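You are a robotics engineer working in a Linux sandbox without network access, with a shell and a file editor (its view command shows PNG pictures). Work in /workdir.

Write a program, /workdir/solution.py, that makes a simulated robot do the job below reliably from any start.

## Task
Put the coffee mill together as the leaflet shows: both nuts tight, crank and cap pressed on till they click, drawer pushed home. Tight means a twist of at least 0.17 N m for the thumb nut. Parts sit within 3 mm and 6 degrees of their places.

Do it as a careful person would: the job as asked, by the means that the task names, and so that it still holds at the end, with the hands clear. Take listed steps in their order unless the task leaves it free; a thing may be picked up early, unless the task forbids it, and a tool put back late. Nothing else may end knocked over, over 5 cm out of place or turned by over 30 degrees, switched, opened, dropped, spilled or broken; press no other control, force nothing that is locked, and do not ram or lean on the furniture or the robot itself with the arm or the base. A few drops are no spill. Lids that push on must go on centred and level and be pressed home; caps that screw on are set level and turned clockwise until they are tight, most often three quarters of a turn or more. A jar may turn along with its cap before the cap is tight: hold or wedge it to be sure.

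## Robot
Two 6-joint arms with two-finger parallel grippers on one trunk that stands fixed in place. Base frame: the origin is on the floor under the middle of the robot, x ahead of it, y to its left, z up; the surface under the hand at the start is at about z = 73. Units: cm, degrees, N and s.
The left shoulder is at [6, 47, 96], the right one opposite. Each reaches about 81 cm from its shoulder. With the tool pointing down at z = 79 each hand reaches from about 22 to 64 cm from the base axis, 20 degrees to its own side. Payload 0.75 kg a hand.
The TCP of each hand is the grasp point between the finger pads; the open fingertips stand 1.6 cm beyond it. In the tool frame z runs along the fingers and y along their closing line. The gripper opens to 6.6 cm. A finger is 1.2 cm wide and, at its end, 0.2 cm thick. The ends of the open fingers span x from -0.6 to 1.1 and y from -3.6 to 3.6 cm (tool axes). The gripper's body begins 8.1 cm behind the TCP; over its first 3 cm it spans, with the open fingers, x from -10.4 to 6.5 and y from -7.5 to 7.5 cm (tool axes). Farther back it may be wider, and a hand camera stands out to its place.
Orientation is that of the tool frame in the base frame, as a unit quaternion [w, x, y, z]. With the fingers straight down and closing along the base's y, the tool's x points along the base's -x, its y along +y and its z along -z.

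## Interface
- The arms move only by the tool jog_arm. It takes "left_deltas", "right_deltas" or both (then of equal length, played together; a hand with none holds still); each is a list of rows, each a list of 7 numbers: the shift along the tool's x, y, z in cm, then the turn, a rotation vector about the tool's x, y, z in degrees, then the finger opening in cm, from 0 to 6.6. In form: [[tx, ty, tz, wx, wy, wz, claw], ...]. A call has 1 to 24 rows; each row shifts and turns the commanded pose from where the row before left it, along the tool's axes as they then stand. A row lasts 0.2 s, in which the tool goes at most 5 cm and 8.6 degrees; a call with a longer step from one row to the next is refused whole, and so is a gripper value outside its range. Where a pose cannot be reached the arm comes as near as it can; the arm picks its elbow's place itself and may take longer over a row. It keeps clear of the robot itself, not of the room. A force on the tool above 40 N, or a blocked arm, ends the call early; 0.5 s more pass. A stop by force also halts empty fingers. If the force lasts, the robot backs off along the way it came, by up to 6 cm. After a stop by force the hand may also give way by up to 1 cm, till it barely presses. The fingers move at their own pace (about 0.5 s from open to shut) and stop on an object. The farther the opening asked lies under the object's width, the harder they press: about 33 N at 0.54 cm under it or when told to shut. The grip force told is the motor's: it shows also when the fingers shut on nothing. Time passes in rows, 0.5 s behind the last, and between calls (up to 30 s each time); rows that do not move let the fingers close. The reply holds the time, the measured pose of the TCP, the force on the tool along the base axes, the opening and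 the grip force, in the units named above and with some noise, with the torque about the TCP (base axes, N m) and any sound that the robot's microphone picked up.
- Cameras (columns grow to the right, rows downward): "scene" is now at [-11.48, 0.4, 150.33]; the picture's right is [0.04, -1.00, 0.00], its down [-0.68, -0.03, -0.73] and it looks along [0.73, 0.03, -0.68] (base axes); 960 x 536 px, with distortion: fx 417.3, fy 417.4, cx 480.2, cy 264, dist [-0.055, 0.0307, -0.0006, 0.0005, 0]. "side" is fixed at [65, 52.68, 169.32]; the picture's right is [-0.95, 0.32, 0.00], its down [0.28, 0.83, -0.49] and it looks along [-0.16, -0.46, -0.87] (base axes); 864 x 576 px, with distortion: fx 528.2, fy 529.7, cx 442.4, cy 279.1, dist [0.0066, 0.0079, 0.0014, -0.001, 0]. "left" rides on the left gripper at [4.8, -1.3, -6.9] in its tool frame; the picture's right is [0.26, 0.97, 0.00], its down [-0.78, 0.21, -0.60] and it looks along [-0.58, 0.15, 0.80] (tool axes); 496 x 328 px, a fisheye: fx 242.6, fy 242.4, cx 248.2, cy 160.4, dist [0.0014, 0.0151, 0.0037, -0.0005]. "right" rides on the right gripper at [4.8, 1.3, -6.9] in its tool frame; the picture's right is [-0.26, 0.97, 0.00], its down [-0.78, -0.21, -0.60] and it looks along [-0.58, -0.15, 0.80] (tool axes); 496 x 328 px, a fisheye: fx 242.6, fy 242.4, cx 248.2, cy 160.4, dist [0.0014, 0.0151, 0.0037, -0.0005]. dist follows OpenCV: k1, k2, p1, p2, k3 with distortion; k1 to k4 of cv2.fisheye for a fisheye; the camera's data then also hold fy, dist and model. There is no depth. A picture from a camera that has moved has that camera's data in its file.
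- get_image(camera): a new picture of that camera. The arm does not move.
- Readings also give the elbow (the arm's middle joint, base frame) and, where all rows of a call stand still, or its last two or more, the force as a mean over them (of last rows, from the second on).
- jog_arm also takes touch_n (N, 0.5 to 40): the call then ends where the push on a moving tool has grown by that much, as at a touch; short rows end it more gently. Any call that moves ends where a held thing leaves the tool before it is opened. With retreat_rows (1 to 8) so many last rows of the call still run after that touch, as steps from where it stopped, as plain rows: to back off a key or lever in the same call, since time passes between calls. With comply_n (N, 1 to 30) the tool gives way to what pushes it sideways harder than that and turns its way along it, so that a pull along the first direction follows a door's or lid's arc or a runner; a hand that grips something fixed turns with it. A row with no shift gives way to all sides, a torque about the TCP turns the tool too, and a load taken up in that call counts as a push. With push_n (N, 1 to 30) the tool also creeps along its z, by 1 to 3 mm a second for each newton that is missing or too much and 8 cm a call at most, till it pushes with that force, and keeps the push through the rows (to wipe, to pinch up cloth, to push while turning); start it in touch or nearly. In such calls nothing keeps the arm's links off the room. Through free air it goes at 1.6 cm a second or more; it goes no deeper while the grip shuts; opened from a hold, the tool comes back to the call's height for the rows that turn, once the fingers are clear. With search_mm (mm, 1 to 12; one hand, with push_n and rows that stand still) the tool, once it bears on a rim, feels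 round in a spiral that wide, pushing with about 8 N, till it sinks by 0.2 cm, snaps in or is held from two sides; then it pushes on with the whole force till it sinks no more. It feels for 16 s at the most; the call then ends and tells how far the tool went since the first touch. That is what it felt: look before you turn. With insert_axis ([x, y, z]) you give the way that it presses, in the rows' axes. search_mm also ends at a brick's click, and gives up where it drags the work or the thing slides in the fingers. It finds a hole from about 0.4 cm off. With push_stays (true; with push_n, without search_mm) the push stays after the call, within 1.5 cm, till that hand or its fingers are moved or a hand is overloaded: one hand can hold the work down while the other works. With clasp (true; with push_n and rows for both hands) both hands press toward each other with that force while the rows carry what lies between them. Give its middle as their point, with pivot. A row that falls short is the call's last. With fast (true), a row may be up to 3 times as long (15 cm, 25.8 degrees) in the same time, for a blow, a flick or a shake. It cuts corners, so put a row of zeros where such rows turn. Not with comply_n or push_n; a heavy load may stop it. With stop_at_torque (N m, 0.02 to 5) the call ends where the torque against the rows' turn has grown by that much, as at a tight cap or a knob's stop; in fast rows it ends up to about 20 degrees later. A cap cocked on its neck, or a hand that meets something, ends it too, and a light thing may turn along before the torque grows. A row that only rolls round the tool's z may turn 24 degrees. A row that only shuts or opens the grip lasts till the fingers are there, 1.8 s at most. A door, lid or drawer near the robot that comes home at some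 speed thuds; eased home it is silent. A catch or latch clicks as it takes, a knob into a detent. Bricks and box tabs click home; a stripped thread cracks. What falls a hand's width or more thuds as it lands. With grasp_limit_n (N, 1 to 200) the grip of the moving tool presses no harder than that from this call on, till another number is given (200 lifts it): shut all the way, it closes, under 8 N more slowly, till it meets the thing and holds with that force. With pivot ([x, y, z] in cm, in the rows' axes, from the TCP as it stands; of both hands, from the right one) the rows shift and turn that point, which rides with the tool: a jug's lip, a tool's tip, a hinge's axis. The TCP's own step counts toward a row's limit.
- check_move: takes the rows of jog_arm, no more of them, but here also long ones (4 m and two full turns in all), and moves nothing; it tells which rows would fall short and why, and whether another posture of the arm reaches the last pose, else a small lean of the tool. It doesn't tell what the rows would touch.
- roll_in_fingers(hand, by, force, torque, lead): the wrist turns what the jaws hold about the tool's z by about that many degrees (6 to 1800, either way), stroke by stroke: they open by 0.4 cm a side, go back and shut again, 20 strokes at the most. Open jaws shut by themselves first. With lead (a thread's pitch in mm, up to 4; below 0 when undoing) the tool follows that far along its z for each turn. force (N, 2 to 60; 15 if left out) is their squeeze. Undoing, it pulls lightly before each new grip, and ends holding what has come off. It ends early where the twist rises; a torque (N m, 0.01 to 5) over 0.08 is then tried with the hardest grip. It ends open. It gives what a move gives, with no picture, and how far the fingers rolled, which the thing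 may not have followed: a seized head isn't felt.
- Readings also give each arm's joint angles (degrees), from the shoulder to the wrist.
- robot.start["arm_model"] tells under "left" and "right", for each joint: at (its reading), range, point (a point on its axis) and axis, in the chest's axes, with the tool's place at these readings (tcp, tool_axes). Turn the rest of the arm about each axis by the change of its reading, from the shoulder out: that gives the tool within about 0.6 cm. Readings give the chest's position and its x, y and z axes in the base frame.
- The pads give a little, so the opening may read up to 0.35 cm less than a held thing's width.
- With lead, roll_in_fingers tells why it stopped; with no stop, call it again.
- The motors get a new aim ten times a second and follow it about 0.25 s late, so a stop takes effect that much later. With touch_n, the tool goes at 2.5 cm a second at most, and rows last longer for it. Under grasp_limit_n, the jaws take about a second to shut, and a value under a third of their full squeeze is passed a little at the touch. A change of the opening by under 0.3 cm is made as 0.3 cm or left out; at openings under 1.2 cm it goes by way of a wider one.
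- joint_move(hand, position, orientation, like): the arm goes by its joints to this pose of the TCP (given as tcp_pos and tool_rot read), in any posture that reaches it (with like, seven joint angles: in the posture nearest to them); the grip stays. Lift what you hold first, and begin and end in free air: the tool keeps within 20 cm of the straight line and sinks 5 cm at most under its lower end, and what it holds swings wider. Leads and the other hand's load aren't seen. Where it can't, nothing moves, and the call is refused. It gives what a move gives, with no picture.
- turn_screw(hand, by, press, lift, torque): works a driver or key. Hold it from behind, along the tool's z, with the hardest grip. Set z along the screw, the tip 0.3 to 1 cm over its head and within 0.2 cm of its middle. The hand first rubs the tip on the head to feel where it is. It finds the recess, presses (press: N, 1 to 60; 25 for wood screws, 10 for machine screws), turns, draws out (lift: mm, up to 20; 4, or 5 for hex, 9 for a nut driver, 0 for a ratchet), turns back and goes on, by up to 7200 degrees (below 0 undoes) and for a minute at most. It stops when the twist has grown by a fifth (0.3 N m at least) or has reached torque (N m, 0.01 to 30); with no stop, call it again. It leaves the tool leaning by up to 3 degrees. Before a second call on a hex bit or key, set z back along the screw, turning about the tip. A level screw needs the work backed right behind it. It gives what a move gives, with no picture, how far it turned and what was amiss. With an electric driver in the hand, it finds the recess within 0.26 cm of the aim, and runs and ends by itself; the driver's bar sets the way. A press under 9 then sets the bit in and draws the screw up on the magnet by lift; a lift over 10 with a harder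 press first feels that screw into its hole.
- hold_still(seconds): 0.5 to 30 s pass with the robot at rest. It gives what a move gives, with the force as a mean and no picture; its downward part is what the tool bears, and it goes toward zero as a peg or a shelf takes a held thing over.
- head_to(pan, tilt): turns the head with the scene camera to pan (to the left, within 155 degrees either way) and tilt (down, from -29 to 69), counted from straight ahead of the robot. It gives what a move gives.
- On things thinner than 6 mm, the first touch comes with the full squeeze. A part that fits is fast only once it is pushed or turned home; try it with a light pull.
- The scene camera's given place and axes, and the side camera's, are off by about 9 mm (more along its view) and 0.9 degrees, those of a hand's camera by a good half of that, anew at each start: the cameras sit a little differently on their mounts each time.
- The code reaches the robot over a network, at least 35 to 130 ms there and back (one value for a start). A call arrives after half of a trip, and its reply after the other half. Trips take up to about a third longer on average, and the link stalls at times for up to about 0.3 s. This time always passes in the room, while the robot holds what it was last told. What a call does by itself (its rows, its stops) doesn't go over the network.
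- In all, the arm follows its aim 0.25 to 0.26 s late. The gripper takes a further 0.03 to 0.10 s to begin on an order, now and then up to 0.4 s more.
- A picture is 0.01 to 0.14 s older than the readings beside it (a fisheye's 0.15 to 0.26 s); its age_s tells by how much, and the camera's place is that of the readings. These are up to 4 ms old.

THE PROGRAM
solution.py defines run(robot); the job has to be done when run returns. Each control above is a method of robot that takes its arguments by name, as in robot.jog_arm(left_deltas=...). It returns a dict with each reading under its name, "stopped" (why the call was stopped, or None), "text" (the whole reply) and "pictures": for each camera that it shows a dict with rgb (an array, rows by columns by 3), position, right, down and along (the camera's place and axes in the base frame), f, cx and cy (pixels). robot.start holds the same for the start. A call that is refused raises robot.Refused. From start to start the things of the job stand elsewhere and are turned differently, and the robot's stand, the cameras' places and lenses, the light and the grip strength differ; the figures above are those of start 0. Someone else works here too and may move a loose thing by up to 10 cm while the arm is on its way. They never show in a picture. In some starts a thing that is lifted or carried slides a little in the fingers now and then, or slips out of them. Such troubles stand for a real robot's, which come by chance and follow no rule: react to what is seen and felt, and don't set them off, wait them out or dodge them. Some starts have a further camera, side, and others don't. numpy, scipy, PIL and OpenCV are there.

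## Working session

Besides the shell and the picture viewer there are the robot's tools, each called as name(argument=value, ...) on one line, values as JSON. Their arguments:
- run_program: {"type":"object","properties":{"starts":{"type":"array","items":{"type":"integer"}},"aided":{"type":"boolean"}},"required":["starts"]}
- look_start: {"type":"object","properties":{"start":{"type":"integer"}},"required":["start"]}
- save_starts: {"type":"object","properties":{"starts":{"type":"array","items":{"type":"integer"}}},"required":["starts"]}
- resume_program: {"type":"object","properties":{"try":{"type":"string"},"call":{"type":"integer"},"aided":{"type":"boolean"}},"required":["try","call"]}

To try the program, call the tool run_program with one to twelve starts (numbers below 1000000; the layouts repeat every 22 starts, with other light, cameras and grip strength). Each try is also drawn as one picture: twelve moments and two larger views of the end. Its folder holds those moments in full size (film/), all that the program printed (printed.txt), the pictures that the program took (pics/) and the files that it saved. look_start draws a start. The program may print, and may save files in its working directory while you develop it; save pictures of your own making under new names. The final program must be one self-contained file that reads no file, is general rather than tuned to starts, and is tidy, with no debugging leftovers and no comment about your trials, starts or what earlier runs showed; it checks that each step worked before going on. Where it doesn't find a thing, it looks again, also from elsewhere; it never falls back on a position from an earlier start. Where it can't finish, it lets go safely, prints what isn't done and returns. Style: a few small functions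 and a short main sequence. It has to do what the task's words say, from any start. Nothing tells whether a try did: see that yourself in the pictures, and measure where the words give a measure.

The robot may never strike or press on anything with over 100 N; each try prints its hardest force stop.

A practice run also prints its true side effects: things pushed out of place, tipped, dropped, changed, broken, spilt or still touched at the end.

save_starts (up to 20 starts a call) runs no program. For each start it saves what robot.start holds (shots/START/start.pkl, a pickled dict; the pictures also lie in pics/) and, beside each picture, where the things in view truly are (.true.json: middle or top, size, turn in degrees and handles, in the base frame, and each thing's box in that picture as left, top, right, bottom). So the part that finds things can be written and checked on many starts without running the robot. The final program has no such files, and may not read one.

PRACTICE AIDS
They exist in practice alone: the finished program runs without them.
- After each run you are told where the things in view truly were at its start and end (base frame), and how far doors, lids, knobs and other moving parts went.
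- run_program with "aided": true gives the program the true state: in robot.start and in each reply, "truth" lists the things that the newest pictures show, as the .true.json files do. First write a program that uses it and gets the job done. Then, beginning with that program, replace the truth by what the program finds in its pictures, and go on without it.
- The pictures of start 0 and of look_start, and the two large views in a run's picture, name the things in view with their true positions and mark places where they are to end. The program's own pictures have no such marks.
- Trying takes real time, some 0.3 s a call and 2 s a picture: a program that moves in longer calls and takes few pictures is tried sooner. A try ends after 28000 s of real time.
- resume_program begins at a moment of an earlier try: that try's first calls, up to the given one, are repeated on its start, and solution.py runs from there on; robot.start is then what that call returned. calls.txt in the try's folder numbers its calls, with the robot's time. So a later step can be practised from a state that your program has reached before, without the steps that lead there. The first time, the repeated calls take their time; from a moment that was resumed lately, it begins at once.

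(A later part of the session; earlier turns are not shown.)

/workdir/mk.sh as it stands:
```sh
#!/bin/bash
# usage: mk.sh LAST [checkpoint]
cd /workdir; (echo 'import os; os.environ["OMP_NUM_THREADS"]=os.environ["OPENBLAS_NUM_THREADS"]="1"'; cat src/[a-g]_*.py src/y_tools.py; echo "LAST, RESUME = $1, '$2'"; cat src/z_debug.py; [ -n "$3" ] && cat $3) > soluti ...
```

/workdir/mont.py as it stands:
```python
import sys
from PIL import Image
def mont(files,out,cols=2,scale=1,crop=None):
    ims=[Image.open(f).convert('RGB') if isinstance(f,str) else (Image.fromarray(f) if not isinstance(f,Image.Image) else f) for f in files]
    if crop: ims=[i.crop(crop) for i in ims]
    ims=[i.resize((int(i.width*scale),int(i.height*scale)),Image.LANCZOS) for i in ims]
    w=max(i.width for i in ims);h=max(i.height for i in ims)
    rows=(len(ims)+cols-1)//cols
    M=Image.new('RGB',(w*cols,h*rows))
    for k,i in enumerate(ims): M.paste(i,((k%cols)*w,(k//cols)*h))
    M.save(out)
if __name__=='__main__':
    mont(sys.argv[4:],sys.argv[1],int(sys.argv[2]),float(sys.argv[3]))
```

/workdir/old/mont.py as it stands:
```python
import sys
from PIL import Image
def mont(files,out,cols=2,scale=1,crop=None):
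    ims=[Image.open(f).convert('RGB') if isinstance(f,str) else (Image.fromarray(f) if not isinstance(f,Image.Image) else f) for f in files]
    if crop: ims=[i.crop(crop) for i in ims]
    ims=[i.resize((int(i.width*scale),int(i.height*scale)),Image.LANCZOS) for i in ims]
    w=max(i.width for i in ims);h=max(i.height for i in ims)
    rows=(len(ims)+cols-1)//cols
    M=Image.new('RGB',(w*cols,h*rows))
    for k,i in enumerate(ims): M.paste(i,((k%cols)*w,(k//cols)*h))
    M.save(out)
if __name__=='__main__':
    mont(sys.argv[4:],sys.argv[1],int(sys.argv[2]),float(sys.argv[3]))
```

```bash
cd /workdir && ./mk.sh 3 && python3 mont.py v/a.png 2 0.75 runs/015_start2/pics/098_left.png runs/015_start2/o_0070* runs/016_start6/o_0311* runs/016_start6/o_0349* ; ls runs/015_start2/pics | tail -8
```

```text
1252 solution.py
078_right.json
078_right.png
084_left.json
084_left.png
089_left.json
089_left.png
098_left.json
098_left.png
```

run_program(starts=[0,1,3,4], aided=true)

```text
start 0: the program ran to its end; ended at 261 s after 142 calls; force stops 0; side effects: none; picture: runs/017_start0/film.png
truly, at the start (base frame, cm): burr spindle middle [65.2, 10.2, 79.5], turned -70.0 degrees; burr ring middle [40.7, -2.2, 74.9], turned 144.0 degrees; bean hopper middle [59.3, -12.5, 77.2], turned -173.0 degrees; hopper lid middle [41.8, -26.8, 75.4], turned -149.0 degrees; setting collar middle [50.7, -37.5, 73.6], turned -27.0 degrees; grounds drawer middle [44.7, 13.8, 76.4], turned -93.0 degrees; thumb nut middle [48.7, -13.7, 75.3], turned -56.0 degrees; thumb nut middle [52.2, -25.7, 75.3], turned 2.0 degrees; mill crank middle [58.5, 35.9, 74.8], turned 25.0 degrees; spindle cap middle [63.3, -35.6, 73.9], turned 179.0 degrees; mill box middle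 [55.5, 0.5, 79.1], turned -90.0 degrees; coffee mill board middle [54.5, 0.5, 73.7], turned -90.0 degrees
truly, at the end (base frame, cm): burr spindle middle [55.5, 0.4, 87.1], turned -28.0 degrees; burr ring middle [38.9, 0.4, 73.8], turned 141.0 degrees; bean hopper middle [59.3, -12.5, 77.2], turned -173.0 degrees; hopper lid middle [41.8, -26.8, 75.4], turned -150.0 degrees; setting collar middle [50.7, -37.5, 73.6], turned -27.0 degrees; grounds drawer middle [44.7, 13.8, 76.4], turned -93.0 degrees; thumb nut middle [48.7, -13.7, 75.3], turned -56.0 degrees; thumb nut middle [52.2, -25.7, 75.3], turned 2.0 degrees; mill crank middle [58.5, 35.9, 74.8], turned 25.0 degrees; spindle cap middle [63.3, -35.6, 73.9], turned 179.0 degrees; mill box middle [55.5, 0.5, 79.1], turned -90.0 degrees; coffee mill board middle [54.5, 0.5, 73.7], turned -90.0 degrees
e "solution.py", line 968, in pick
    raise Trouble(f"the fingers missed the {part.kind.name}")
<run_path>.Trouble: the fingers missed the burr ring

start 1: the program ran to its end; ended at 361 s after 240 calls; force stops 0; side effects: none; picture: runs/017_start1/film.png
truly, at the start (base frame, cm): burr spindle middle [62.4, 26.7, 79.5], turned -98.0 degrees; burr ring middle [50.8, 29.4, 75.3], turned 32.0 degrees; bean hopper middle [54.5, -19.5, 77.2], turned 0.0 degrees; hopper lid middle [68.4, -28.9, 74.9], turned 98.0 degrees; setting collar middle [40.6, -19.6, 74.5], turned 63.0 degrees; grounds drawer middle [39.9, 14.0, 76.0], turned 177.0 degrees; thumb nut middle [44.5, -28.2, 75.3], turned -166.0 degrees; thumb nut middle [58.6, -38.0, 75.3], turned 157.0 degrees; mill crank middle [56.9, 33.1, 74.9], turned -75.0 degrees; spindle cap middle [42.7, -32.5, 75.4], turned -120.0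 degrees; mill box middle [55.5, -4.5, 79.1], turned -90.0 degrees; coffee mill board middle [54.5, -4.5, 73.7], turned -90.0 degrees
truly, at the end (base frame, cm): burr spindle middle [55.5, -4.4, 87.1], turned -106.0 degrees; burr ring middle [55.5, -4.5, 83.6], turned 59.0 degrees; bean hopper middle [55.4, -4.5, 84.8], turned -45.0 degrees; hopper lid middle [68.4, -28.9, 74.9], turned 98.0 degrees; setting collar middle [40.6, -19.6, 74.5], turned 64.0 degrees; grounds drawer middle [39.9, 14.0, 76.0], turned 176.0 degrees; thumb nut middle [44.5, -28.2, 75.3], turned -166.0 degrees; thumb nut middle [58.6, -38.0, 75.3], turned 157.0 degrees; mill crank middle [56.9, 33.1, 74.9], turned -75.0 degrees; spindle cap middle [42.7, -32.5, 75.4], turned -120.0 degrees; mill box middle [55.5, -4.5, 79.1], turned -90.0 degrees; coffee mill board middle [54.5, -4.5, 73.7], turned -90.0 degrees; coffee mill leaflet middle [78.8, 15.3, 86.3], turned -90.0 degrees

start 3: the program ran to its end; ended at 392 s after 266 calls; force stops 0; side effects: none; picture: runs/017_start3/film.png
truly, at the start (base frame, cm): burr spindle middle [65.2, 13.4, 79.5], turned -159.0 degrees; burr ring middle [41.6, 13.7, 75.3], turned 161.0 degrees; bean hopper middle [51.0, -22.5, 77.2], turned 166.0 degrees; hopper lid middle [62.5, -45.5, 74.9], turned 142.0 degrees; setting collar middle [66.8, -19.7, 75.1], turned 59.0 degrees; grounds drawer middle [41.7, -6.2, 76.4], turned 1.0 degrees; thumb nut middle [45.4, -39.9, 75.3], turned -77.0 degrees; thumb nut middle [61.5, -32.2, 75.3], turned 45.0 degrees; mill crank middle [58.4, 20.7, 75.6], turned 95.0 degrees; spindle cap middle [55.1, -38.9, 75.4], turned -163.0 degrees; mill box middle [55.5, -9.5, 79.1],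 turned -90.0 degrees; coffee mill board middle [54.5, -9.5, 73.7], turned -90.0 degrees
truly, at the end (base frame, cm): burr spindle middle [55.6, -9.5, 87.1], turned 176.0 degrees; burr ring middle [55.5, -9.5, 83.6], turned 120.0 degrees; bean hopper middle [55.5, -9.4, 84.8], turned 135.0 degrees; hopper lid middle [62.5, -45.5, 74.9], turned 142.0 degrees; setting collar middle [66.8, -19.7, 75.1], turned 59.0 degrees; grounds drawer middle [41.7, -6.1, 76.4], turned 1.0 degrees; thumb nut middle [45.4, -39.9, 75.3], turned -77.0 degrees; thumb nut middle [61.5, -32.2, 75.3], turned 45.0 degrees; mill crank middle [58.4, 20.7, 75.6], turned 95.0 degrees; spindle cap middle [55.1, -38.9, 75.4], turned -163.0 degrees; mill box middle [55.5, -9.5, 79.1], turned -90.0 degrees; coffee mill board middle [54.5, -9.5, 73.7], turned -90.0 degrees; coffee mill leaflet middle [80.8, 6.7, 86.3], turned -95.0 degrees

start 4: the program ran to its end; ended at 387 s after 249 calls; force stops 0; side effects: none; picture: runs/017_start4/film.png
truly, at the start (base frame, cm): burr spindle middle [63.1, 30.9, 79.5], turned -25.0 degrees; burr ring middle [52.4, 17.1, 75.3], turned 165.0 degrees; bean hopper middle [54.5, -14.5, 77.2], turned 0.0 degrees; hopper lid middle [65.4, -22.4, 75.4], turned 101.0 degrees; setting collar middle [53.6, -29.9, 75.1], turned -69.0 degrees; grounds drawer middle [40.2, 12.3, 76.2], turned 136.0 degrees; thumb nut middle [43.9, -8.5, 75.3], turned -15.0 degrees; thumb nut middle [42.8, -22.9, 75.3], turned 58.0 degrees; mill crank middle [53.8, 26.0, 75.6], turned 140.0 degrees; spindle cap middle [43.8, -4.3, 75.4], turned -162.0 degrees; mill box middle [55.5, 0.5, 79.1], turned -90.0 degrees; coffee mill board middle [54.5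, 0.5, 73.7], turned -90.0 degrees
truly, at the end (base frame, cm): burr spindle middle [55.7, 0.7, 87.2], turned 33.0 degrees; burr ring middle [55.5, 0.5, 83.6], turned -134.0 degrees; bean hopper middle [56.3, 1.4, 86.1], turned -45.0 degrees; hopper lid middle [65.4, -22.4, 75.4], turned 101.0 degrees; setting collar middle [53.6, -29.9, 75.1], turned -69.0 degrees; grounds drawer middle [40.2, 12.3, 76.2], turned 136.0 degrees; thumb nut middle [43.9, -8.5, 75.3], turned -16.0 degrees; thumb nut middle [42.8, -22.9, 75.3], turned 58.0 degrees; mill crank middle [53.8, 26.0, 75.6], turned 140.0 degrees; spindle cap middle [43.8, -4.3, 75.4], turned -162.0 degrees; mill box middle [55.5, 0.5, 79.1], turned -90.0 degrees; coffee mill board middle [54.5, 0.5, 73.7], turned -90.0 degrees; coffee mill leaflet middle [79.1, 26.2, 86.3], turned -90.0 degrees
```

```bash
cd /workdir; wc -l src/*.py; cat mk.sh; cat src/a_geom.py src/b_parts.py
```

```text
  202 src/a_geom.py
   80 src/b_parts.py
  179 src/c_vision.py
  180 src/d_arm.py
  195 src/e_plan.py
   64 src/exp0.py
  104 src/f_calib.py
  149 src/g_job.py
   36 src/kin0.py
   27 src/y_tools.py
  134 src/z_debug.py
 1350 total
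#!/bin/bash
# usage: mk.sh LAST [checkpoint]
cd /workdir; (echo 'import os; os.environ["OMP_NUM_THREADS"]=os.environ["OPENBLAS_NUM_THREADS"]="1"'; cat src/[a-g]_*.py src/y_tools.py; echo "LAST, RESUME = $1, '$2'"; cat src/z_debug.py; [ -n "$3" ] && cat $3) > solution.py; python3 -m py_compile solution.py && wc -l solution.py
import itertools

import cv2
import numpy as np
from scipy.optimize import least_squares
from scipy.sparse.csgraph import shortest_path
from scipy.spatial import ConvexHull
from scipy.spatial.distance import cdist
from scipy.spatial.transform import Rotation

# ---------------------------------------------------------------- poses (4 x 4 matrices; cm and degrees)

X, Y, Z = np.eye(3)
inv, norm = np.linalg.inv, np.linalg.norm


def unit(v):
    return v / (norm(v, axis=-1, keepdims=True) + 1e-12)


def wrap(angle):
    return (angle + 180) % 360 - 180


def bearing(v):
    return np.degrees(np.arctan2(v[..., 1], v[..., 0]))


def angle_between(a, b):
    return np.degrees(np.arccos(np.clip((unit(a) * unit(b)).sum(-1), -1, 1)))


def shift(v):
    v = np.asarray(v, float)
    T = np.tile(np.eye(4), v.shape[:-1] + (1, 1))
    T[..., :3, 3] = v
    return T


def turn(vector):
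    """The pose that turns by this rotation vector."""
    vector = np.asarray(vector, float)
    T = shift(np.zeros_like(vector))
    T[..., :3, :3] = Rotation.from_rotvec(vector.reshape(-1, 3), degrees=True).as_matrix().reshape(T.shape[:-2] + (3, 3))
    return T


def spin(axis, angle):
    return turn(np.multiply.outer(angle, axis))


def turn_of(T):
    vector = Rotation.from_matrix(T[..., :3, :3].reshape(-1, 3, 3)).as_rotvec(degrees=True)
    return vector.reshape(T.shape[:-2] + (3,))


def place(T):
    return T[..., :3, 3]


def axis_z(T):
    return T[..., :3, 2]


def carry(T, points):
    return points @ np.swapaxes(T[..., :3, :3], -1, -2) + (T[:3, 3] if T.ndim == 2 else T[..., None, :3, 3])


def nudge(T, step):
    """T shifted by step[:3] and turned about its own origin by step[3:], both along the outer axes."""
    return shift(place(T) + step[..., :3]) @ turn(step[..., 3:]) @ shift(-place(T)) @ T


def difference(goal, T):
    """The step by which nudge takes T to goal."""
    return np.concatenate([place(goal) - place(T), turn_of(goal @ inv(T))], -1)


def aim(azimuth, tilt, roll=0.0):
    """The turn of a tool that points down, leans by tilt toward azimuth and is rolled about itself."""
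    return spin(Z, azimuth) @ spin(Y, 180 - np.asarray(tilt, float)) @ spin(Z, roll)


# ---------------------------------------------------------------- solids


class Lathe:
    """A solid of revolution about its z; the (r, z) outline runs counter-clockwise."""

    def __init__(self, paint, outline, at=np.eye(4)):
        self.paint, self.at, self.back = paint, at, inv(at)
        self.a = np.array(outline, float)
        self.d = np.roll(self.a, -1, 0) - self.a
        self.d[self.d[:, 1] == 0, 1] = 2e-3
        self.n = unit(self.d[:, ::-1] * [1, -1])
        self.wall = self.a[:, 0] + self.d[:, 0] / 2 > 0
        around = spin(Z, np.arange(0, 360, 15.0))[:, :3, 0]
        self.corners = np.concatenate([r * around + z * Z for r, z in self.a])

    def edges(self, eye, step):
        """Points, tangents and validity of the creases and contours that face the eye."""
        parts = []
        for i, (r, z) in enumerate(self.a):
            if r > 0:
                phi = np.linspace(0, 2 * np.pi, max(8, int(2 * np.pi * r / step)), endpoint=False)
                out = np.stack([np.cos(phi), np.sin(phi), 0 * phi], 1)
                p = r * out + z * Z
                front = [((n[0] * out + n[1] * Z) * (eye - p)).sum(1) > 0 for n in self.n[[i - 1, i]]]
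                sharp = self.n[i - 1] @ self.n[i] < 0.75
                parts.append((p, np.cross(Z, out), (front[0] ^ front[1]) | (front[0] & sharp)))
            if self.wall[i] and self.n[i, 0] > 0.2:
                cosine = (self.n[i] @ (r, z - eye[2])) / (self.n[i, 0] * np.hypot(*eye[:2]) + 1e-9)
                count = max(1, int(norm(self.d[i]) / step + 0.5))
                rz = self.a[i] + self.d[i] * ((np.arange(count) + 0.5) / count)[:, None]
                for sign in (-1, 1):
                    phi = np.arctan2(eye[1], eye[0]) + sign * np.arccos(np.clip(cosine, -1, 1))
                    plane = np.array([[np.cos(phi), np.sin(phi), 0], Z])
                    parts.append((rz @ plane, np.tile(unit(self.d[i]) @ plane, (count, 1)), np.full(count, abs(cosine) < 1)))
        return [np.concatenate(column) for column in zip(*parts)]

    def hit(self, eye, rays):
        """The multiple of each ray at which it first meets the solid."""
        (r, z), (dr, dz) = self.a[self.wall].T, self.d[self.wall].T
        u, v = r * dz + dr * (eye[2] - z), dr * rays[:, 2:]
        a = dz ** 2 * (rays[:, :2] ** 2).sum(1, keepdims=True) - v * v
        b = dz ** 2 * (rays[:, :2] @ eye[:2])[:, None] - u * v
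        with np.errstate(invalid="ignore", divide="ignore"):
            root = np.sqrt(b * b - a * (dz ** 2 * (eye[:2] @ eye[:2]) - u * u))
            t = np.stack([(root - b) / a, (-root - b) / a])
            along = (eye[2] + t * rays[:, 2:] - z) / dz
            return np.where((t > 0) & (along >= 0) & (along <= 1), t, np.inf).min((0, 2))

    def distance(self, points):
        """Signed distance from the solid."""
        r = np.hypot(points[:, 0], points[:, 1])[:, None] - self.a[self.wall, 0]
        z = points[:, 2:] - self.a[self.wall, 1]
        dr, dz = self.d[self.wall].T
        along = np.clip((r * dr + z * dz) / (dr * dr + dz * dz), 0, 1)
        inside = (((z < 0) != (z < dz)) & (r < dr * z / dz)).sum(1) % 2
        return np.sqrt(((r - along * dr) ** 2 + (z - along * dz) ** 2).min(1)) * (1 - 2 * inside)


class Hull:
    """The convex solid round some corners."""

    def __init__(self, paint, corners, at=np.eye(4)):
        self.paint, self.at, self.back, self.corners = paint, at, inv(at), np.array(corners, float)
        hull = ConvexHull(self.corners)
        self.planes = np.unique(hull.equations.round(6), axis=0)
        self.lines = []
        for i, (face, others) in enumerate(zip(hull.simplices, hull.neighbors)):
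            for k, j in enumerate(others):
                normals = hull.equations[[i, j], :3]
                if i < j and normals[0] @ normals[1] < 0.9999:
                    self.lines.append((*self.corners[np.delete(face, k)], normals))

    def edges(self, eye, step):
        parts = []
        for a, b, normals in self.lines:
            count = max(1, int(norm(b - a) / step))
            front = normals @ (eye - a) > 0
            shown = front[0] != front[1] or (front[0] and normals[0] @ normals[1] < 0.75)
            parts.append((a + np.outer((np.arange(count) + 0.5) / count, b - a), np.tile(unit(b - a), (count, 1)), np.full(count, shown)))
        return [np.concatenate(column) for column in zip(*parts)]

    def hit(self, eye, rays):
        slope = rays @ self.planes[:, :3].T + 1e-12
        t = -(self.planes[:, :3] @ eye + self.planes[:, 3]) / slope
        enter, leave = np.where(slope < 0, t, -np.inf).max(1), np.where(slope > 0, t, np.inf).min(1)
        return np.where((enter < leave) & (enter > 0), enter, np.inf)

    def distance(self, points):
        return (points @ self.planes[:, :3].T + self.planes[:, 3]).max(1)


def block(paint, xs, ys, zs, at=np.eye(4)):
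    return Hull(paint, list(itertools.product(xs, ys, zs)), at)


class Shape:
    """Solids that move as one; all arguments and results are in the shape's own frame."""

    def __init__(self, *solids):
        self.solids = solids
        self.corners = np.concatenate([carry(s.at, s.corners) for s in solids])
        self.middle = (self.corners.min(0) + self.corners.max(0)) / 2
        self.radius = norm(self.corners - self.middle, axis=1).max()

    def edges(self, eye, step):
        parts = [(s, *s.edges(carry(s.back, eye), step)) for s in self.solids]
        return [np.concatenate(column) for column in zip(*[(carry(s.at, p), t @ s.at[:3, :3].T, ok) for s, p, t, ok in parts])]

    def hits(self, eye, rays):
        """For each solid, the multiple of each ray at which it is met."""
        found = np.full((len(self.solids), len(rays)), np.inf)
        near = norm(np.cross(unit(rays), self.middle - eye), axis=1) < self.radius
        if near.any():
            found[:, near] = [s.hit(carry(s.back, eye), rays[near] @ s.at[:3, :3]) for s in self.solids]
        return found

    def distance(self, points):
        return np.min([s.distance(carry(s.back, points)) for s in self.solids], 0)


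# ---------------------------------------------------------------- the mill and its parts

TABLE, BOARD_TOP, BOX_TOP, STUD_TOP, SPINDLE_TOP = -1.5, 0.0, 7.6, 9.33, 17.6   # heights in the mill's frame
BOARD_X, BOARD_Y = (-14, 12), (-35, 35)
STUDS = [(-4.44, 4.44), (4.44, -4.44)]
FINGERTIP = 1.6

BOARD = Shape(block("wood", BOARD_X, BOARD_Y, (TABLE, BOARD_TOP)))
BOX = Shape(block("walnut", (-6.4, 6.4), (-6.4, 6.4), (0, 0.95)),
            *[block("walnut", (-5.6, 5.6), (2.92 * side, 5.6 * side), (0.95, 4.6)) for side in (1, -1)],
            block("walnut", (-5.6, 5.6), (-5.6, 5.6), (4.6, 6.88)),
            block("brass", (-5.62, -5.1), (-3.05, 3.05), (5.14, 6.51)),
            block("walnut", (-5.98, 5.98), (-5.98, 5.98), (6.88, BOX_TOP)),
            Lathe("iron", [(1.35, 0), (2.09, 0), (2.09, 0.72), (1.5, 0.72), (1.35, 0.57)], shift(BOX_TOP * Z)),
            *[Lathe("steel", [(0, 0), (0.29, 0), (0.29, 1.65), (0.21, 1.73), (0, 1.73)], shift([*at, BOX_TOP])) for at in STUDS])


class Kind:
    """A sort of part; its frame has the origin in the middle of its underside.

    seats: where it goes, in the mill's frame. gates: distances from there, along `way`, at which it must be lined up.
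    turns: turns that leave it as it was. rests: turns in which it lies on a flat top.
    pinches: (point, bearing of the closing line, width, fit for seating) of the ways to hold it.
    """

    def __init__(self, name, shape, seats, gates, turns, rests, pinches, depths=(0.45, 0.9), way=Z):
        self.name, self.shape, self.seats, self.gates, self.way = name, shape, seats, gates, way
        self.turns, self.rests = turns, rests
        grasps = [(shift(point) @ spin(Z, line - 90) @ spin(Y, lean) @ shift(Z * (depth - FINGERTIP)), width, seating, depth)
                  for point, line, width, seating in pinches for lean in np.arange(0, 360, 6) for depth in depths]
        self.grasps, self.widths, self.seating, self.depths = map(np.array, zip(*grasps))


ROUND, HALF, NONE = spin(Z, np.arange(0, 360, 12)), spin(Z, np.array([0, 180])), spin(Z, np.array([0]))
UP, SIDE, DOWN = spin(X, np.array([0, 90, 180]))

SPINDLE = Kind("burr spindle", Shape(
    Lathe("iron", [(0, 0), (1.3, 0), (1.3, 0.78), (0.7, 2.54), (0, 2.54)]),
    Lathe("steel", [(0, 2.54), (0.5, 2.54), (0.5, 7.8), (0.35, 7.8), (0.35, 9.96), (0.31, 10), (0, 10)])),
    [shift(BOX_TOP * Z)], [0.72], ROUND, [UP, spin(X, 95.9)], [(5.2 * Z, 90, 1.0, True)], (1.2,))
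RING = Kind("burr ring", Shape(
    Lathe("iron", [(1.37, 0), (2.05, 0), (2.05, 1.55), (1.65, 1.55), (1.37, 1.27)])),
    [shift(8.32 * Z)], [9.28, 1.8], ROUND, [UP, SIDE, DOWN], [(z * Z, 90, 4.1, True) for z in (0.8, 1.1)])
HOPPER = Kind("bean hopper", Shape(
    Lathe("red", [(2.2, 0), (2.54, 0), (2.54, 2), (2.8, 3.2), (2.87, 5.4), (2.6, 5.4), (2.5, 3.2), (2.2, 2)]),
    *[block("red", (2.45 * side, 7.3 * side), (-0.97, 0.97), (0, 0.31)) for side in (1, -1)],
    *[Lathe("red", [(0.33, 0), (0.35, 0), (0.35, 0.315), (0.33, 0.315)], shift(6.28 * side * X)) for side in (1, -1)]),
    [shift(BOX_TOP * Z) @ spin(Z, -45)], [10, 2.27], HALF, [UP, spin(X, 86.5), spin(X, -86.5), DOWN],
    [(4.3 * Z, line, 5.68, True) for line in range(0, 180, 15)], (0.9,))
NUT = Kind("thumb nut", Shape(
    Lathe("brass", [(0.29, 0), (0.59, 0), (0.59, 0.42), (1.2, 0.42), (1.2, 1.55), (0.29, 1.55)])),
    [shift([*at, 7.91]) for at in STUDS], [1.42], ROUND, [UP, SIDE, DOWN], [(z * Z, 90, 2.4, True) for z in (0.7, 1.0, 1.2)])
LID = Kind("hopper lid", Shape(
    Lathe("brass", [(0.51, 0), (2.4, 0), (2.4, 0.61), (2.8, 0.61), (2.8, 1.49), (1.0, 1.72), (0.51, 1.72)])),
    [shift(12.4 * Z)], [5.2, 3.0], ROUND, [UP, SIDE, DOWN], [(z * Z, 90, 5.6, True) for z in (0.95, 1.2)])
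COLLAR = Kind("setting collar", Shape(
    Lathe("iron", [(0.67, 0), (1.55, 0), (1.55, 1.15), (0.67, 1.15), (0.52, 1.0), (0.52, 0.15)])),
    [shift(14.12 * Z)], [3.48, 1.28], np.concatenate([ROUND, ROUND @ shift(1.15 * Z) @ DOWN]), [UP, SIDE],
    [(z * Z, 90, 3.1, True) for z in (0.6, 0.85)])
CRANK = Kind("mill crank", Shape(
    Lathe("steel", [(0.4, 0), (1.02, 0), (1.02, 1.27), (0.4, 1.27)]),
    block("steel", (0.75, 8.1), (-0.59, 0.59), (0.01, 0.4)),
    Lathe("wood", [(0, 0.4), (0.7, 0.4), (1.21, 1.4), (1.21, 2.44), (1.0, 3.3), (0, 3.3)], shift(7.35 * X))),
    [shift(15.4 * Z) @ spin(Z, -90)], [2.2], NONE, [UP, spin(X, 85), spin(X, -85), DOWN @ spin(Y, 14)],
    [(0.95 * Z, line, 2.04, True) for line in range(0, 180, 15)] + [((7.35, 0, 1.95), line, 2.42, False) for line in range(0, 180, 30)])
CAP = Kind("spindle cap", Shape(
    Lathe("brass", [(0.36, 0), (0.9, 0), (0.9, 1.05), (0.85, 1.45), (0.42, 1.8), (0, 1.8), (0, 1), (0.36, 1)])),
    [shift(16.67 * Z)], [0.93], ROUND, [UP, SIDE, DOWN], [(z * Z, 90, 1.8, True) for z in (0.7, 0.95)])
DRAWER = Kind("grounds drawer", Shape(
    block("walnut", (-3.3, 3.3), (-0.52, 0), (0, 3.9)),
    *[block("wood", (2.46 * side, 2.8 * side), (0, 8.57), (0, 3.41)) for side in (1, -1)],
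    *[block("wood", (-2.8, 2.8), ys, (0, 3.41)) for ys in ((0, 0.34), (8.23, 8.57))],
    block("wood", (-2.8, 2.8), (0, 8.57), (0, 0.34)),
    Lathe("brass", [(0, 0.52), (0.36, 0.52), (0.36, 1.5), (0.77, 1.5), (0.77, 2.58), (0.62, 2.73), (0, 2.73)], shift(2.06 * Z) @ spin(X, 90))),
    [shift([-5.6, 0, 0.95]) @ spin(Z, -90)], [9.4], NONE, [UP],
    [((0, -2.1, 2.06), 0, 1.54, True), ((0, 4, 2.6), 0, 5.6, False)], (0.9,), -X)

STEPS = [(SPINDLE, 0), (RING, 0), (HOPPER, 0), (NUT, 0), (NUT, 1), (LID, 0), (COLLAR, 0), (CRANK, 0), (CAP, 0), (DRAWER, 0)]
```

```bash
cd /workdir; cat src/c_vision.py src/d_arm.py
```

```text
# ---------------------------------------------------------------- fitting shapes to pictures


class Body:
    """A pose, perhaps with a shape and riding on a parent. fit may move it by about `slack` (6 spreads)."""

    def __init__(self, shape, pose, slack=None, parent=None):
        self.shape, self.pose, self.parent = shape, pose, parent
        self.loosen(slack)

    def loosen(self, slack):
        self.anchor, self.slack = self.pose, None if slack is None else np.repeat(np.array(slack, float), 6 // len(slack))
        return self

    def chain(self):
        return [self] + (self.parent.chain() if self.parent else [])

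    def world(self):
        return self.parent.world() @ self.pose if self.parent else self.pose


def camera_pose(picture):
    T = shift(picture["position"])
    T[:3, :3] = Rotation.from_matrix(np.stack([picture[k] for k in ("right", "down", "along")], 1)).as_matrix()
    return T


class View:
    """A picture, the body of the camera that took it and the bodies that may hide others in it."""

    def __init__(self, picture, camera, screens=()):
        self.picture, self.camera, self.screens = picture, camera, list(screens)
        self.f, self.fisheye = picture["f"], picture["model"] == "fisheye"
        log = np.log(cv2.GaussianBlur(picture["rgb"].astype(np.float32), (0, 0), 0.7) + 25)
        self.colour = log @ np.float32([[0.35, 1.0, 0.5], [0.45, -1.0, 0.5], [0.2, 0, -1.0]])
        self.size = np.array(log.shape[1::-1])

    def eye(self):
        return place(self.camera.world())

    def project(self, points):
        x, y, z = np.moveaxis(carry(inv(self.camera.world()), points), -1, 0)
        k, p = self.picture["dist"], self.picture
        if self.fisheye:
            r = np.hypot(x, y) + 1e-9
            theta = np.arctan2(r, z)
            scale = theta * np.polyval([*k[3::-1], 1], np.minimum(theta, 1.5) ** 2) / r
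            u, v = x * scale, y * scale
        else:
            x, y = x / np.maximum(z, 1), y / np.maximum(z, 1)
            r2 = x * x + y * y
            scale = np.polyval([k[4], k[1], k[0], 1], r2)
            u = x * scale + 2 * k[2] * x * y + k[3] * (r2 + 2 * x * x)
            v = y * scale + 2 * k[3] * x * y + k[2] * (r2 + 2 * y * y)
        return np.stack([p["f"] * u + p["cx"], p["fy"] * v + p["cy"]], -1)

    def point_at(self, pixels, height):
        """The points at this height that show at these pixels."""
        p = self.picture
        matrix = np.array([[p["f"], 0, p["cx"]], [0, p["fy"], p["cy"]], [0, 0, 1]])
        undistort = cv2.fisheye.undistortPoints if self.fisheye else cv2.undistortPoints
        flat = undistort(np.reshape(pixels, (-1, 1, 2)).astype(float), matrix, np.array(p["dist"], float))[:, 0]
        rays = np.c_[flat, np.ones(len(flat))] @ self.camera.world()[:3, :3].T
        points = self.eye() + rays * (height - self.eye()[2]) / np.minimum(rays[:, 2:], -0.05)
        return points.reshape(np.shape(pixels)[:-1] + (3,))

    def covers(self, pixels, margin=4):
        inside = ((pixels > margin) & (pixels < self.size - 1 - margin)).all(-1)
        return inside & (norm(pixels - self.size / 2, axis=-1) < 258 - margin) if self.fisheye else inside

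    def sample(self, image, pixels):
        rows = pixels.reshape(len(pixels), -1, 2).astype(np.float32)
        found = cv2.remap(image, rows, None, cv2.INTER_LINEAR, borderMode=cv2.BORDER_REPLICATE)
        return found.reshape(pixels.shape[:-1] + image.shape[2:])

    def unhidden(self, points, bodies):
        rays, clear = points - self.eye(), np.ones(len(points), bool)
        limit = 1 - 0.12 / norm(rays, axis=1)
        for body in bodies:
            T = body.world()
            clear &= body.shape.hits(carry(inv(T), self.eye()), rays @ T[:3, :3]).min(0) > limit
        return clear

    def outline(self, body, spacing=4):
        """The body's edge points that this view should show, with their tangents, in the body's frame."""
        T = body.world()
        eye = carry(inv(T), self.eye())
        points, tangents, ok = body.shape.edges(eye, spacing * max(8, norm(eye - body.shape.middle)) / self.f)
        ok &= self.covers(self.project(carry(T, points)))
        points, tangents = points[ok], tangents[ok]
        ok = self.unhidden(carry(T, points), {body, *self.screens})
        return points[ok], tangents[ok]

    def trace(self, body, points, tangents):
        """Pixels and unit normals of edge points."""
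        pixels = self.project(carry(body.world(), points))
        along = unit(self.project(carry(body.world(), points + 0.01 * tangents)) - pixels)
        return pixels, along[:, ::-1] * [1, -1]

    def contrast(self, pixels, normals, reach):
        """Offsets along the normals in half pixels, and how sharply the colour changes there."""
        offsets = np.arange(-2 * reach - 2, 2 * reach + 3) / 2
        line = pixels[:, None] + offsets[:, None] * normals[:, None]
        colours = sum(self.sample(self.colour, line + s * normals[:, None, ::-1] * [1, -1]) for s in (-1.3, 0, 1.3)) / 3
        return offsets[2:-2], norm(colours[:, 3:-1] - colours[:, 1:-3], axis=2) * self.covers(line[:, 2:-2], 2)

    def nearest_edges(self, pixels, normals, reach):
        """How far along its normal each pixel's best edge lies, and how clear that edge is (0 to 1)."""
        offsets, change = self.contrast(pixels, normals, reach)
        left, mid, right = change[:, :-2], change[:, 1:-1], change[:, 2:]
        clarity = np.where((mid > left) & (mid >= right), mid ** 2 / (mid ** 2 + 0.04 ** 2), 0)
        best = (clarity * mid ** 0.25 * np.exp(-(offsets[1:-1] / reach) ** 2)).argmax(1)[:, None]
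        left, mid, right, clarity = [np.take_along_axis(a, best, 1)[:, 0] for a in (left, mid, right, clarity)]
        return offsets[1 + best[:, 0]] + 0.25 * np.clip((right - left) / (2 * mid - left - right + 1e-6), -1, 1), clarity


def edge_rows(view, body, points, tangents, free, reach):
    """Derivatives, offsets and clarity of one body's edge points in one view."""
    pixels, normals = view.trace(body, points, tangents)
    offsets, clarity = view.nearest_edges(pixels, normals, reach)
    points = carry(body.world(), points)
    slope = ((view.project(points + 0.01 * np.eye(3)[:, None]) - pixels) * normals).sum(-1).T / 0.01
    rows = np.zeros((len(points), len(free), 6))
    for i, node in enumerate(free):
        sign = (node in body.chain()) - (node in view.camera.chain())
        if sign:
            axes = node.parent.world()[:3, :3] if node.parent else np.eye(3)
            rows[:, i] = sign * np.hstack([slope @ axes, np.radians(np.cross(points - place(node.world()), slope)) @ axes])
    return rows.reshape(len(points), -1), offsets, clarity


def fit(sightings, reaches=(8, 6, 4, 3, 2, 2)):
    """Moves all loose bodies and cameras of the (view, body) pairs until the bodies' edges lie on the pictures' edges.

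    Each body gets `support`, the share of its edge `points` that were found; each loose one `spread`, its covariance.
    """
    sightings = list(sightings)
    free = list(dict.fromkeys(n for v, b in sightings for n in b.chain() + v.camera.chain() if n.slack is not None))
    prior = np.concatenate([n.slack for n in free]) ** -2.0
    marks = {body: [] for _, body in sightings}
    for turn_no, reach in enumerate(reaches):
        if turn_no % 2 == 0:
            outlines = [o for o in [(v, b, *v.outline(b)) for v, b in sightings] if len(o[2])]
        if not outlines:
            break
        found = [edge_rows(*o, free, reach) for o in outlines]
        rows, offsets, clarity = [np.concatenate(column) for column in zip(*found)]
        clarity = clarity * np.concatenate([np.full(len(o[2]), min(1, 120 / len(o[2]))) for o in outlines])
        pull = prior * np.concatenate([difference(n.anchor, n.pose) for n in free])
        step = np.zeros(len(prior))
        for scale in (reach, reach / 2, reach / 4, reach / 4):
            weighted = rows.T * (clarity / (1 + ((offsets - rows @ step) / scale) ** 2) / (0.5 * reach) ** 2)
            information = weighted @ rows + np.diag(prior)
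            step = np.linalg.solve(information, weighted @ offsets + pull)
        for i, node in enumerate(free):
            node.pose = nudge(node.pose, step[6 * i:6 * i + 6])
            node.spread = inv(information)[6 * i:6 * i + 6, 6 * i:6 * i + 6]
    for k, outline in enumerate(outlines):
        rows, offsets, clarity = found[k]
        marks[outline[1]].extend(clarity * np.exp(-(offsets - rows @ step) ** 2))
    for body, mark in marks.items():
        body.points, body.support = len(mark), sum(mark) / max(len(mark), 1)
    return sum(map(sum, marks.values())) / max(sum(map(len, marks.values())), 1)


def slide(view, bodies, reach):
    """The shift in pixels that lays the bodies' outline best on the picture's edges, and the mean clarity there."""
    traces = [view.trace(b, *view.outline(b, 6)) for b in bodies]
    pixels, normals = [np.concatenate(column) for column in zip(*traces)]
    if not len(pixels):
        return np.zeros(2), 0.0
    offsets, change = view.contrast(pixels, normals, int(1.5 * reach) + 1)
    clarity = cv2.GaussianBlur(change ** 2 / (change ** 2 + 0.06 ** 2), (9, 1), 0)
    grid = np.mgrid[-reach:reach + 1, -reach:reach + 1].reshape(2, -1).T
    score = np.take_along_axis(clarity, np.rint(2 * (normals @ grid.T - offsets[0])).astype(int), 1).mean(0)
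    best = (score * (1 - 0.1 * (grid ** 2).sum(1) / reach ** 2)).argmax()
    return grid[best], score[best]


# ---------------------------------------------------------------- the arms

UPPER_ARM, FOREARM, WRIST_TO_TOOL, ELBOW_OFFSET = 30.58, 30.0, 19.98, 11.25
JOINT_RANGE = np.array([[-120, -80, 30, -165, 14, -168], [120, 66, 160, 165, 120, 168]])
SAG = np.array([0, -0.75, 0.3, 0, -0.4, 0])       # how far a joint's aim must lead it: the mean ...
PLAY = np.array([0.2, 1.05, 0.8, 0, 0, 0])        # ... and what friction adds in the way that it moves
WIDE_OPEN = 6.6
TOOL = shift([0.41, 0, -0.12])                    # the fingers' own frame in that of the readings


class Trouble(Exception):
    """Something that stops the present step."""


def forward(shoulder, q):
    waist, lift, elbow, twist, pitch, roll = np.moveaxis(q, -1, 0)
    return (shift(shoulder) @ spin(Z, waist) @ spin(Y, lift + ELBOW_OFFSET) @ shift(UPPER_ARM * Z) @ spin(Y, elbow - ELBOW_OFFSET)
            @ shift(FOREARM * Z) @ spin(Z, twist) @ spin(Y, pitch) @ spin(Z, roll) @ shift(WRIST_TO_TOOL * Z))


def inverse(shoulder, T):
    """The joints for a tool pose; out of reach, the elbow comes out straight."""
    wrist = place(T) - WRIST_TO_TOOL * axis_z(T) - shoulder
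    span = np.minimum(norm(wrist, axis=-1), UPPER_ARM + FOREARM - 1e-6)
    elbow = np.degrees(np.arccos(np.clip((span ** 2 - UPPER_ARM ** 2 - FOREARM ** 2) / (2 * UPPER_ARM * FOREARM), -1, 1)))
    lift = angle_between(wrist, Z) - np.degrees(np.arcsin(FOREARM * np.sin(np.radians(elbow)) / span))
    M = spin(Y, -lift - elbow) @ spin(Z, -bearing(wrist)) @ T
    return np.stack([bearing(wrist), lift - ELBOW_OFFSET, elbow + ELBOW_OFFSET, bearing(axis_z(M)),
                     angle_between(axis_z(M), Z), bearing(M[..., 2, :2] * [-1, 1])], -1)


def strain(q):
    """A cost that grows toward the ends of the joints' useful range and is infinite beyond them."""
    margin = np.minimum(q - JOINT_RANGE[0], JOINT_RANGE[1] - q)
    return np.where(margin.min(-1) > 0, np.exp(-np.abs(margin) / [5, 4, 9, 10, 7, 10]).sum(-1), np.inf)


def finger_section(z):
    """The ends in x and in y of a finger's cross-section."""
    back = (FINGERTIP - z) / 5.3
    return (-0.5 - 1.89 * back, 0.48 + 1.05 * back), (0.52 * back, 0.16 + 2.35 * back)


def finger_shape(side, ends):
    return Shape(Hull("black", [(x, side * y, z) for z in ends for x, y in itertools.product(*finger_section(z))]))


def hand_balls():
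    """Balls that fill the hand: x, y, z, radius, and the share of the finger opening that adds to y."""
    balls = [(x, 1.6, z, 1.15) for x in (-1.9, -0.3, 1.3) for z in (-5.2, -7)]
    for z in (1.5, 1.15, 0.7, 0.1, -0.7, -1.6, -2.6, -3.7):
        (left, right), (inner, outer) = finger_section(z)
        r = (outer - inner) / 2
        balls += [(x, inner + r, z, r) for x in np.linspace(left + r, right - r, 3)]
    balls = [(x, side * y, z, r, side / 2) for x, y, z, r in balls for side in (1, -1)]
    balls += [(x, y, -9.7, 1.9, 0) for x in (-1.9, 1.1) for y in (-6, -3, 0, 3, 6)]
    balls += [(x, y, z, 1.9, 0) for x in (-6.3, -9.2) for y in (-1.1, 1.1) for z in (-10.1, -12.7)]
    balls += [(x, y, z, r, 0) for x, z, r in ((4.9, -7.5, 1.3), (3.8, -10, 1.7)) for y in (-1.5, 1.5)]
    return np.array(balls + [(-0.4, 0, z, 3.7, 0) for z in (-13, -17, -21)])


BALLS = hand_balls()
FINGERS = {side: (finger_shape(side, (FINGERTIP, -3.7)), Shape(block("black", (-2.7, 2.1), (0.55 * side, 2.65 * side), (-8.1, -3.7))))
           for side in (1, -1)}
PALM = Shape(block("black", (-3.4, 2.6), (-7.5, 7.5), (-11, -8)), block("black", (-10.8, 2.6), (-2.8, 2.8), (-24, -8.5)))


class Arm:
    """One arm. `hand` is where its fingers truly are: the readings, corrected by `bias` and `tool`."""

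    def __init__(self, robot, side):
        self.robot, self.side = robot, side
        self.shoulder = np.array([6.0, 47 if side == "left" else -47, 96])
        self.bias, self.tool, self.doubt = np.zeros(6), TOOL, (1.2, 3)
        self.claw, self.load = WIDE_OPEN, None
        self.read(robot.start)
        self.sent = self.told
        self.given_mount = inv(self.told) @ camera_pose(robot.start["pictures"][side])
        self.mount = inv(self.tool) @ self.given_mount

    def pose_at(self, q):
        return forward(self.shoulder, q + self.bias) @ self.tool

    def joints_for(self, hand):
        return inverse(self.shoulder, hand @ inv(self.tool)) - self.bias

    def read(self, reply):
        told = shift(reply[self.side + "_tcp_pos"])
        told[:3, :3] = Rotation.from_quat(np.roll(reply[self.side + "_tool_rot"], -1)).as_matrix()
        self.reply, self.gap, self.force = reply, reply[self.side + "_finger_gap"], np.array(reply[self.side + "_ft_force"])
        self.note(told)

    def note(self, told):
        self.told, self.q = told, inverse(self.shoulder, told)
        self.hand = Body(None, self.pose_at(self.q), self.doubt)
        self.fingers = [Body(FINGERS[side][k], shift(side * self.gap / 2 * Y), parent=self.hand) for k in (0, 1) for side in (1, -1)]
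        if self.load:
            self.load.parent = self.hand

    def position(self):
        return place(self.hand.anchor)

    def corrected(self, pose):
        """A pose from the last fit, as the arm's readings will show it."""
        return self.hand.anchor @ inv(self.hand.pose) @ pose

    def balls(self, q, gap):
        """Centres of the balls that fill hand and forearm at these joints, and their radii."""
        hand = self.pose_at(q)
        centres = carry(hand, BALLS[:, :3] + np.multiply.outer(np.multiply.outer(gap, BALLS[:, 4]), Y))
        elbow = self.shoulder + UPPER_ARM * axis_z(spin(Z, q[..., 0]) @ spin(Y, q[..., 1] + ELBOW_OFFSET))
        forearm = np.linspace(elbow, centres[..., -1, :], 5, endpoint=False, axis=-2)
        return np.concatenate([centres, forearm], -2), np.r_[BALLS[:, 3], [3.7] * 5]

    def play(self, poses, **options):
        """Sends the tool's aim through these poses. Returns why it was stopped, if it was."""
        rows = []
        for goal in poses:
            start, whole = self.sent, difference(goal, self.sent)
            count = int(max(norm(whole[:3]) / 4.8, norm(whole[3:]) / 8.3)) + 1
            for k in range(1, count + 1):
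                step = inv(self.sent) @ nudge(start, whole * k / count)
                row = np.r_[place(step), turn_of(step)].round(2)
                self.sent = self.sent @ shift(row[:3]) @ turn(row[3:])
                rows.append([*row.tolist(), float(self.claw)])
        for first in range(0, len(rows), 24):
            self.read(self.robot.jog_arm(**{self.side + "_deltas": rows[first:first + 24]}, **options))
            if self.reply["stopped"]:
                self.sent = self.told
                return self.reply["stopped"]
        return None

    def grip(self, claw, **options):
        self.claw = min(claw, WIDE_OPEN)
        return self.play([self.sent] * 2, **options)

    def glide(self, step, **options):
        return self.play([shift(step) @ self.sent], **options)

    def follow(self, path, pace=3.5):
        """Moves through free air by these joints, at `pace` cm a row, leading each joint by its sag and play."""
        poses, q, lead = [], self.q, inverse(self.shoulder, self.sent) - self.q
        for goal in path:
            moves = np.tanh((goal - q) / 0.3)
            lead = SAG + PLAY * moves + np.clip(lead - SAG, -PLAY, PLAY) * (1 - np.abs(moves))
            count = int(norm((goal - q) * [1.1, 1.1, 0.8, 0.45, 0.45, 0.45]) / pace) + 1
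            poses += list(forward(self.shoulder, np.linspace(q, goal, count + 1) + lead))
            q = goal
        stopped = self.play(poses + poses[-1:])
        if stopped:
            raise Trouble(f"the {self.side} arm was stopped: {stopped}")
        self.sent = forward(self.shoulder, self.q + lead)

    def move_straight(self, goal, pace=1.5):
        whole = difference(goal, self.hand.anchor)
        count = int(max(norm(whole[:3]) / 2.5, norm(whole[3:]) / 8)) + 1
        self.follow(self.joints_for(nudge(self.hand.anchor, np.outer(np.arange(1, count + 1) / count, whole))), pace)

    def withdraw(self, step):
        self.move_straight(shift(step) @ self.hand.anchor)

    def ease(self, goal, way=Z, tolerance=0.1, pace=0.3, give=0.7):
        """Brings the hand to the point goal against `way`, steering by the readings in short steps.

        Returns False where it is held up so that its aim gets `give` cm ahead of it.
        """
        ahead = 0.0
        for _ in range(12 + int(2 * norm(goal - self.position()) / pace)):
            error = goal - self.position()
            left, aside = -error @ way, error - (error @ way) * way
            if left < 0.08 and (norm(aside) < tolerance or left < -0.12):
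                break
            advance = np.clip(0.6 * left, 0.08, pace) if left > 0.08 + 1.5 * max(0, norm(aside) - tolerance) else 0
            stopped = self.glide(0.7 * aside - advance * way)
            ahead = max(0.0, ahead + advance - (left - (self.position() - goal) @ way))
            if stopped or ahead > give:
                return False
        return True
```

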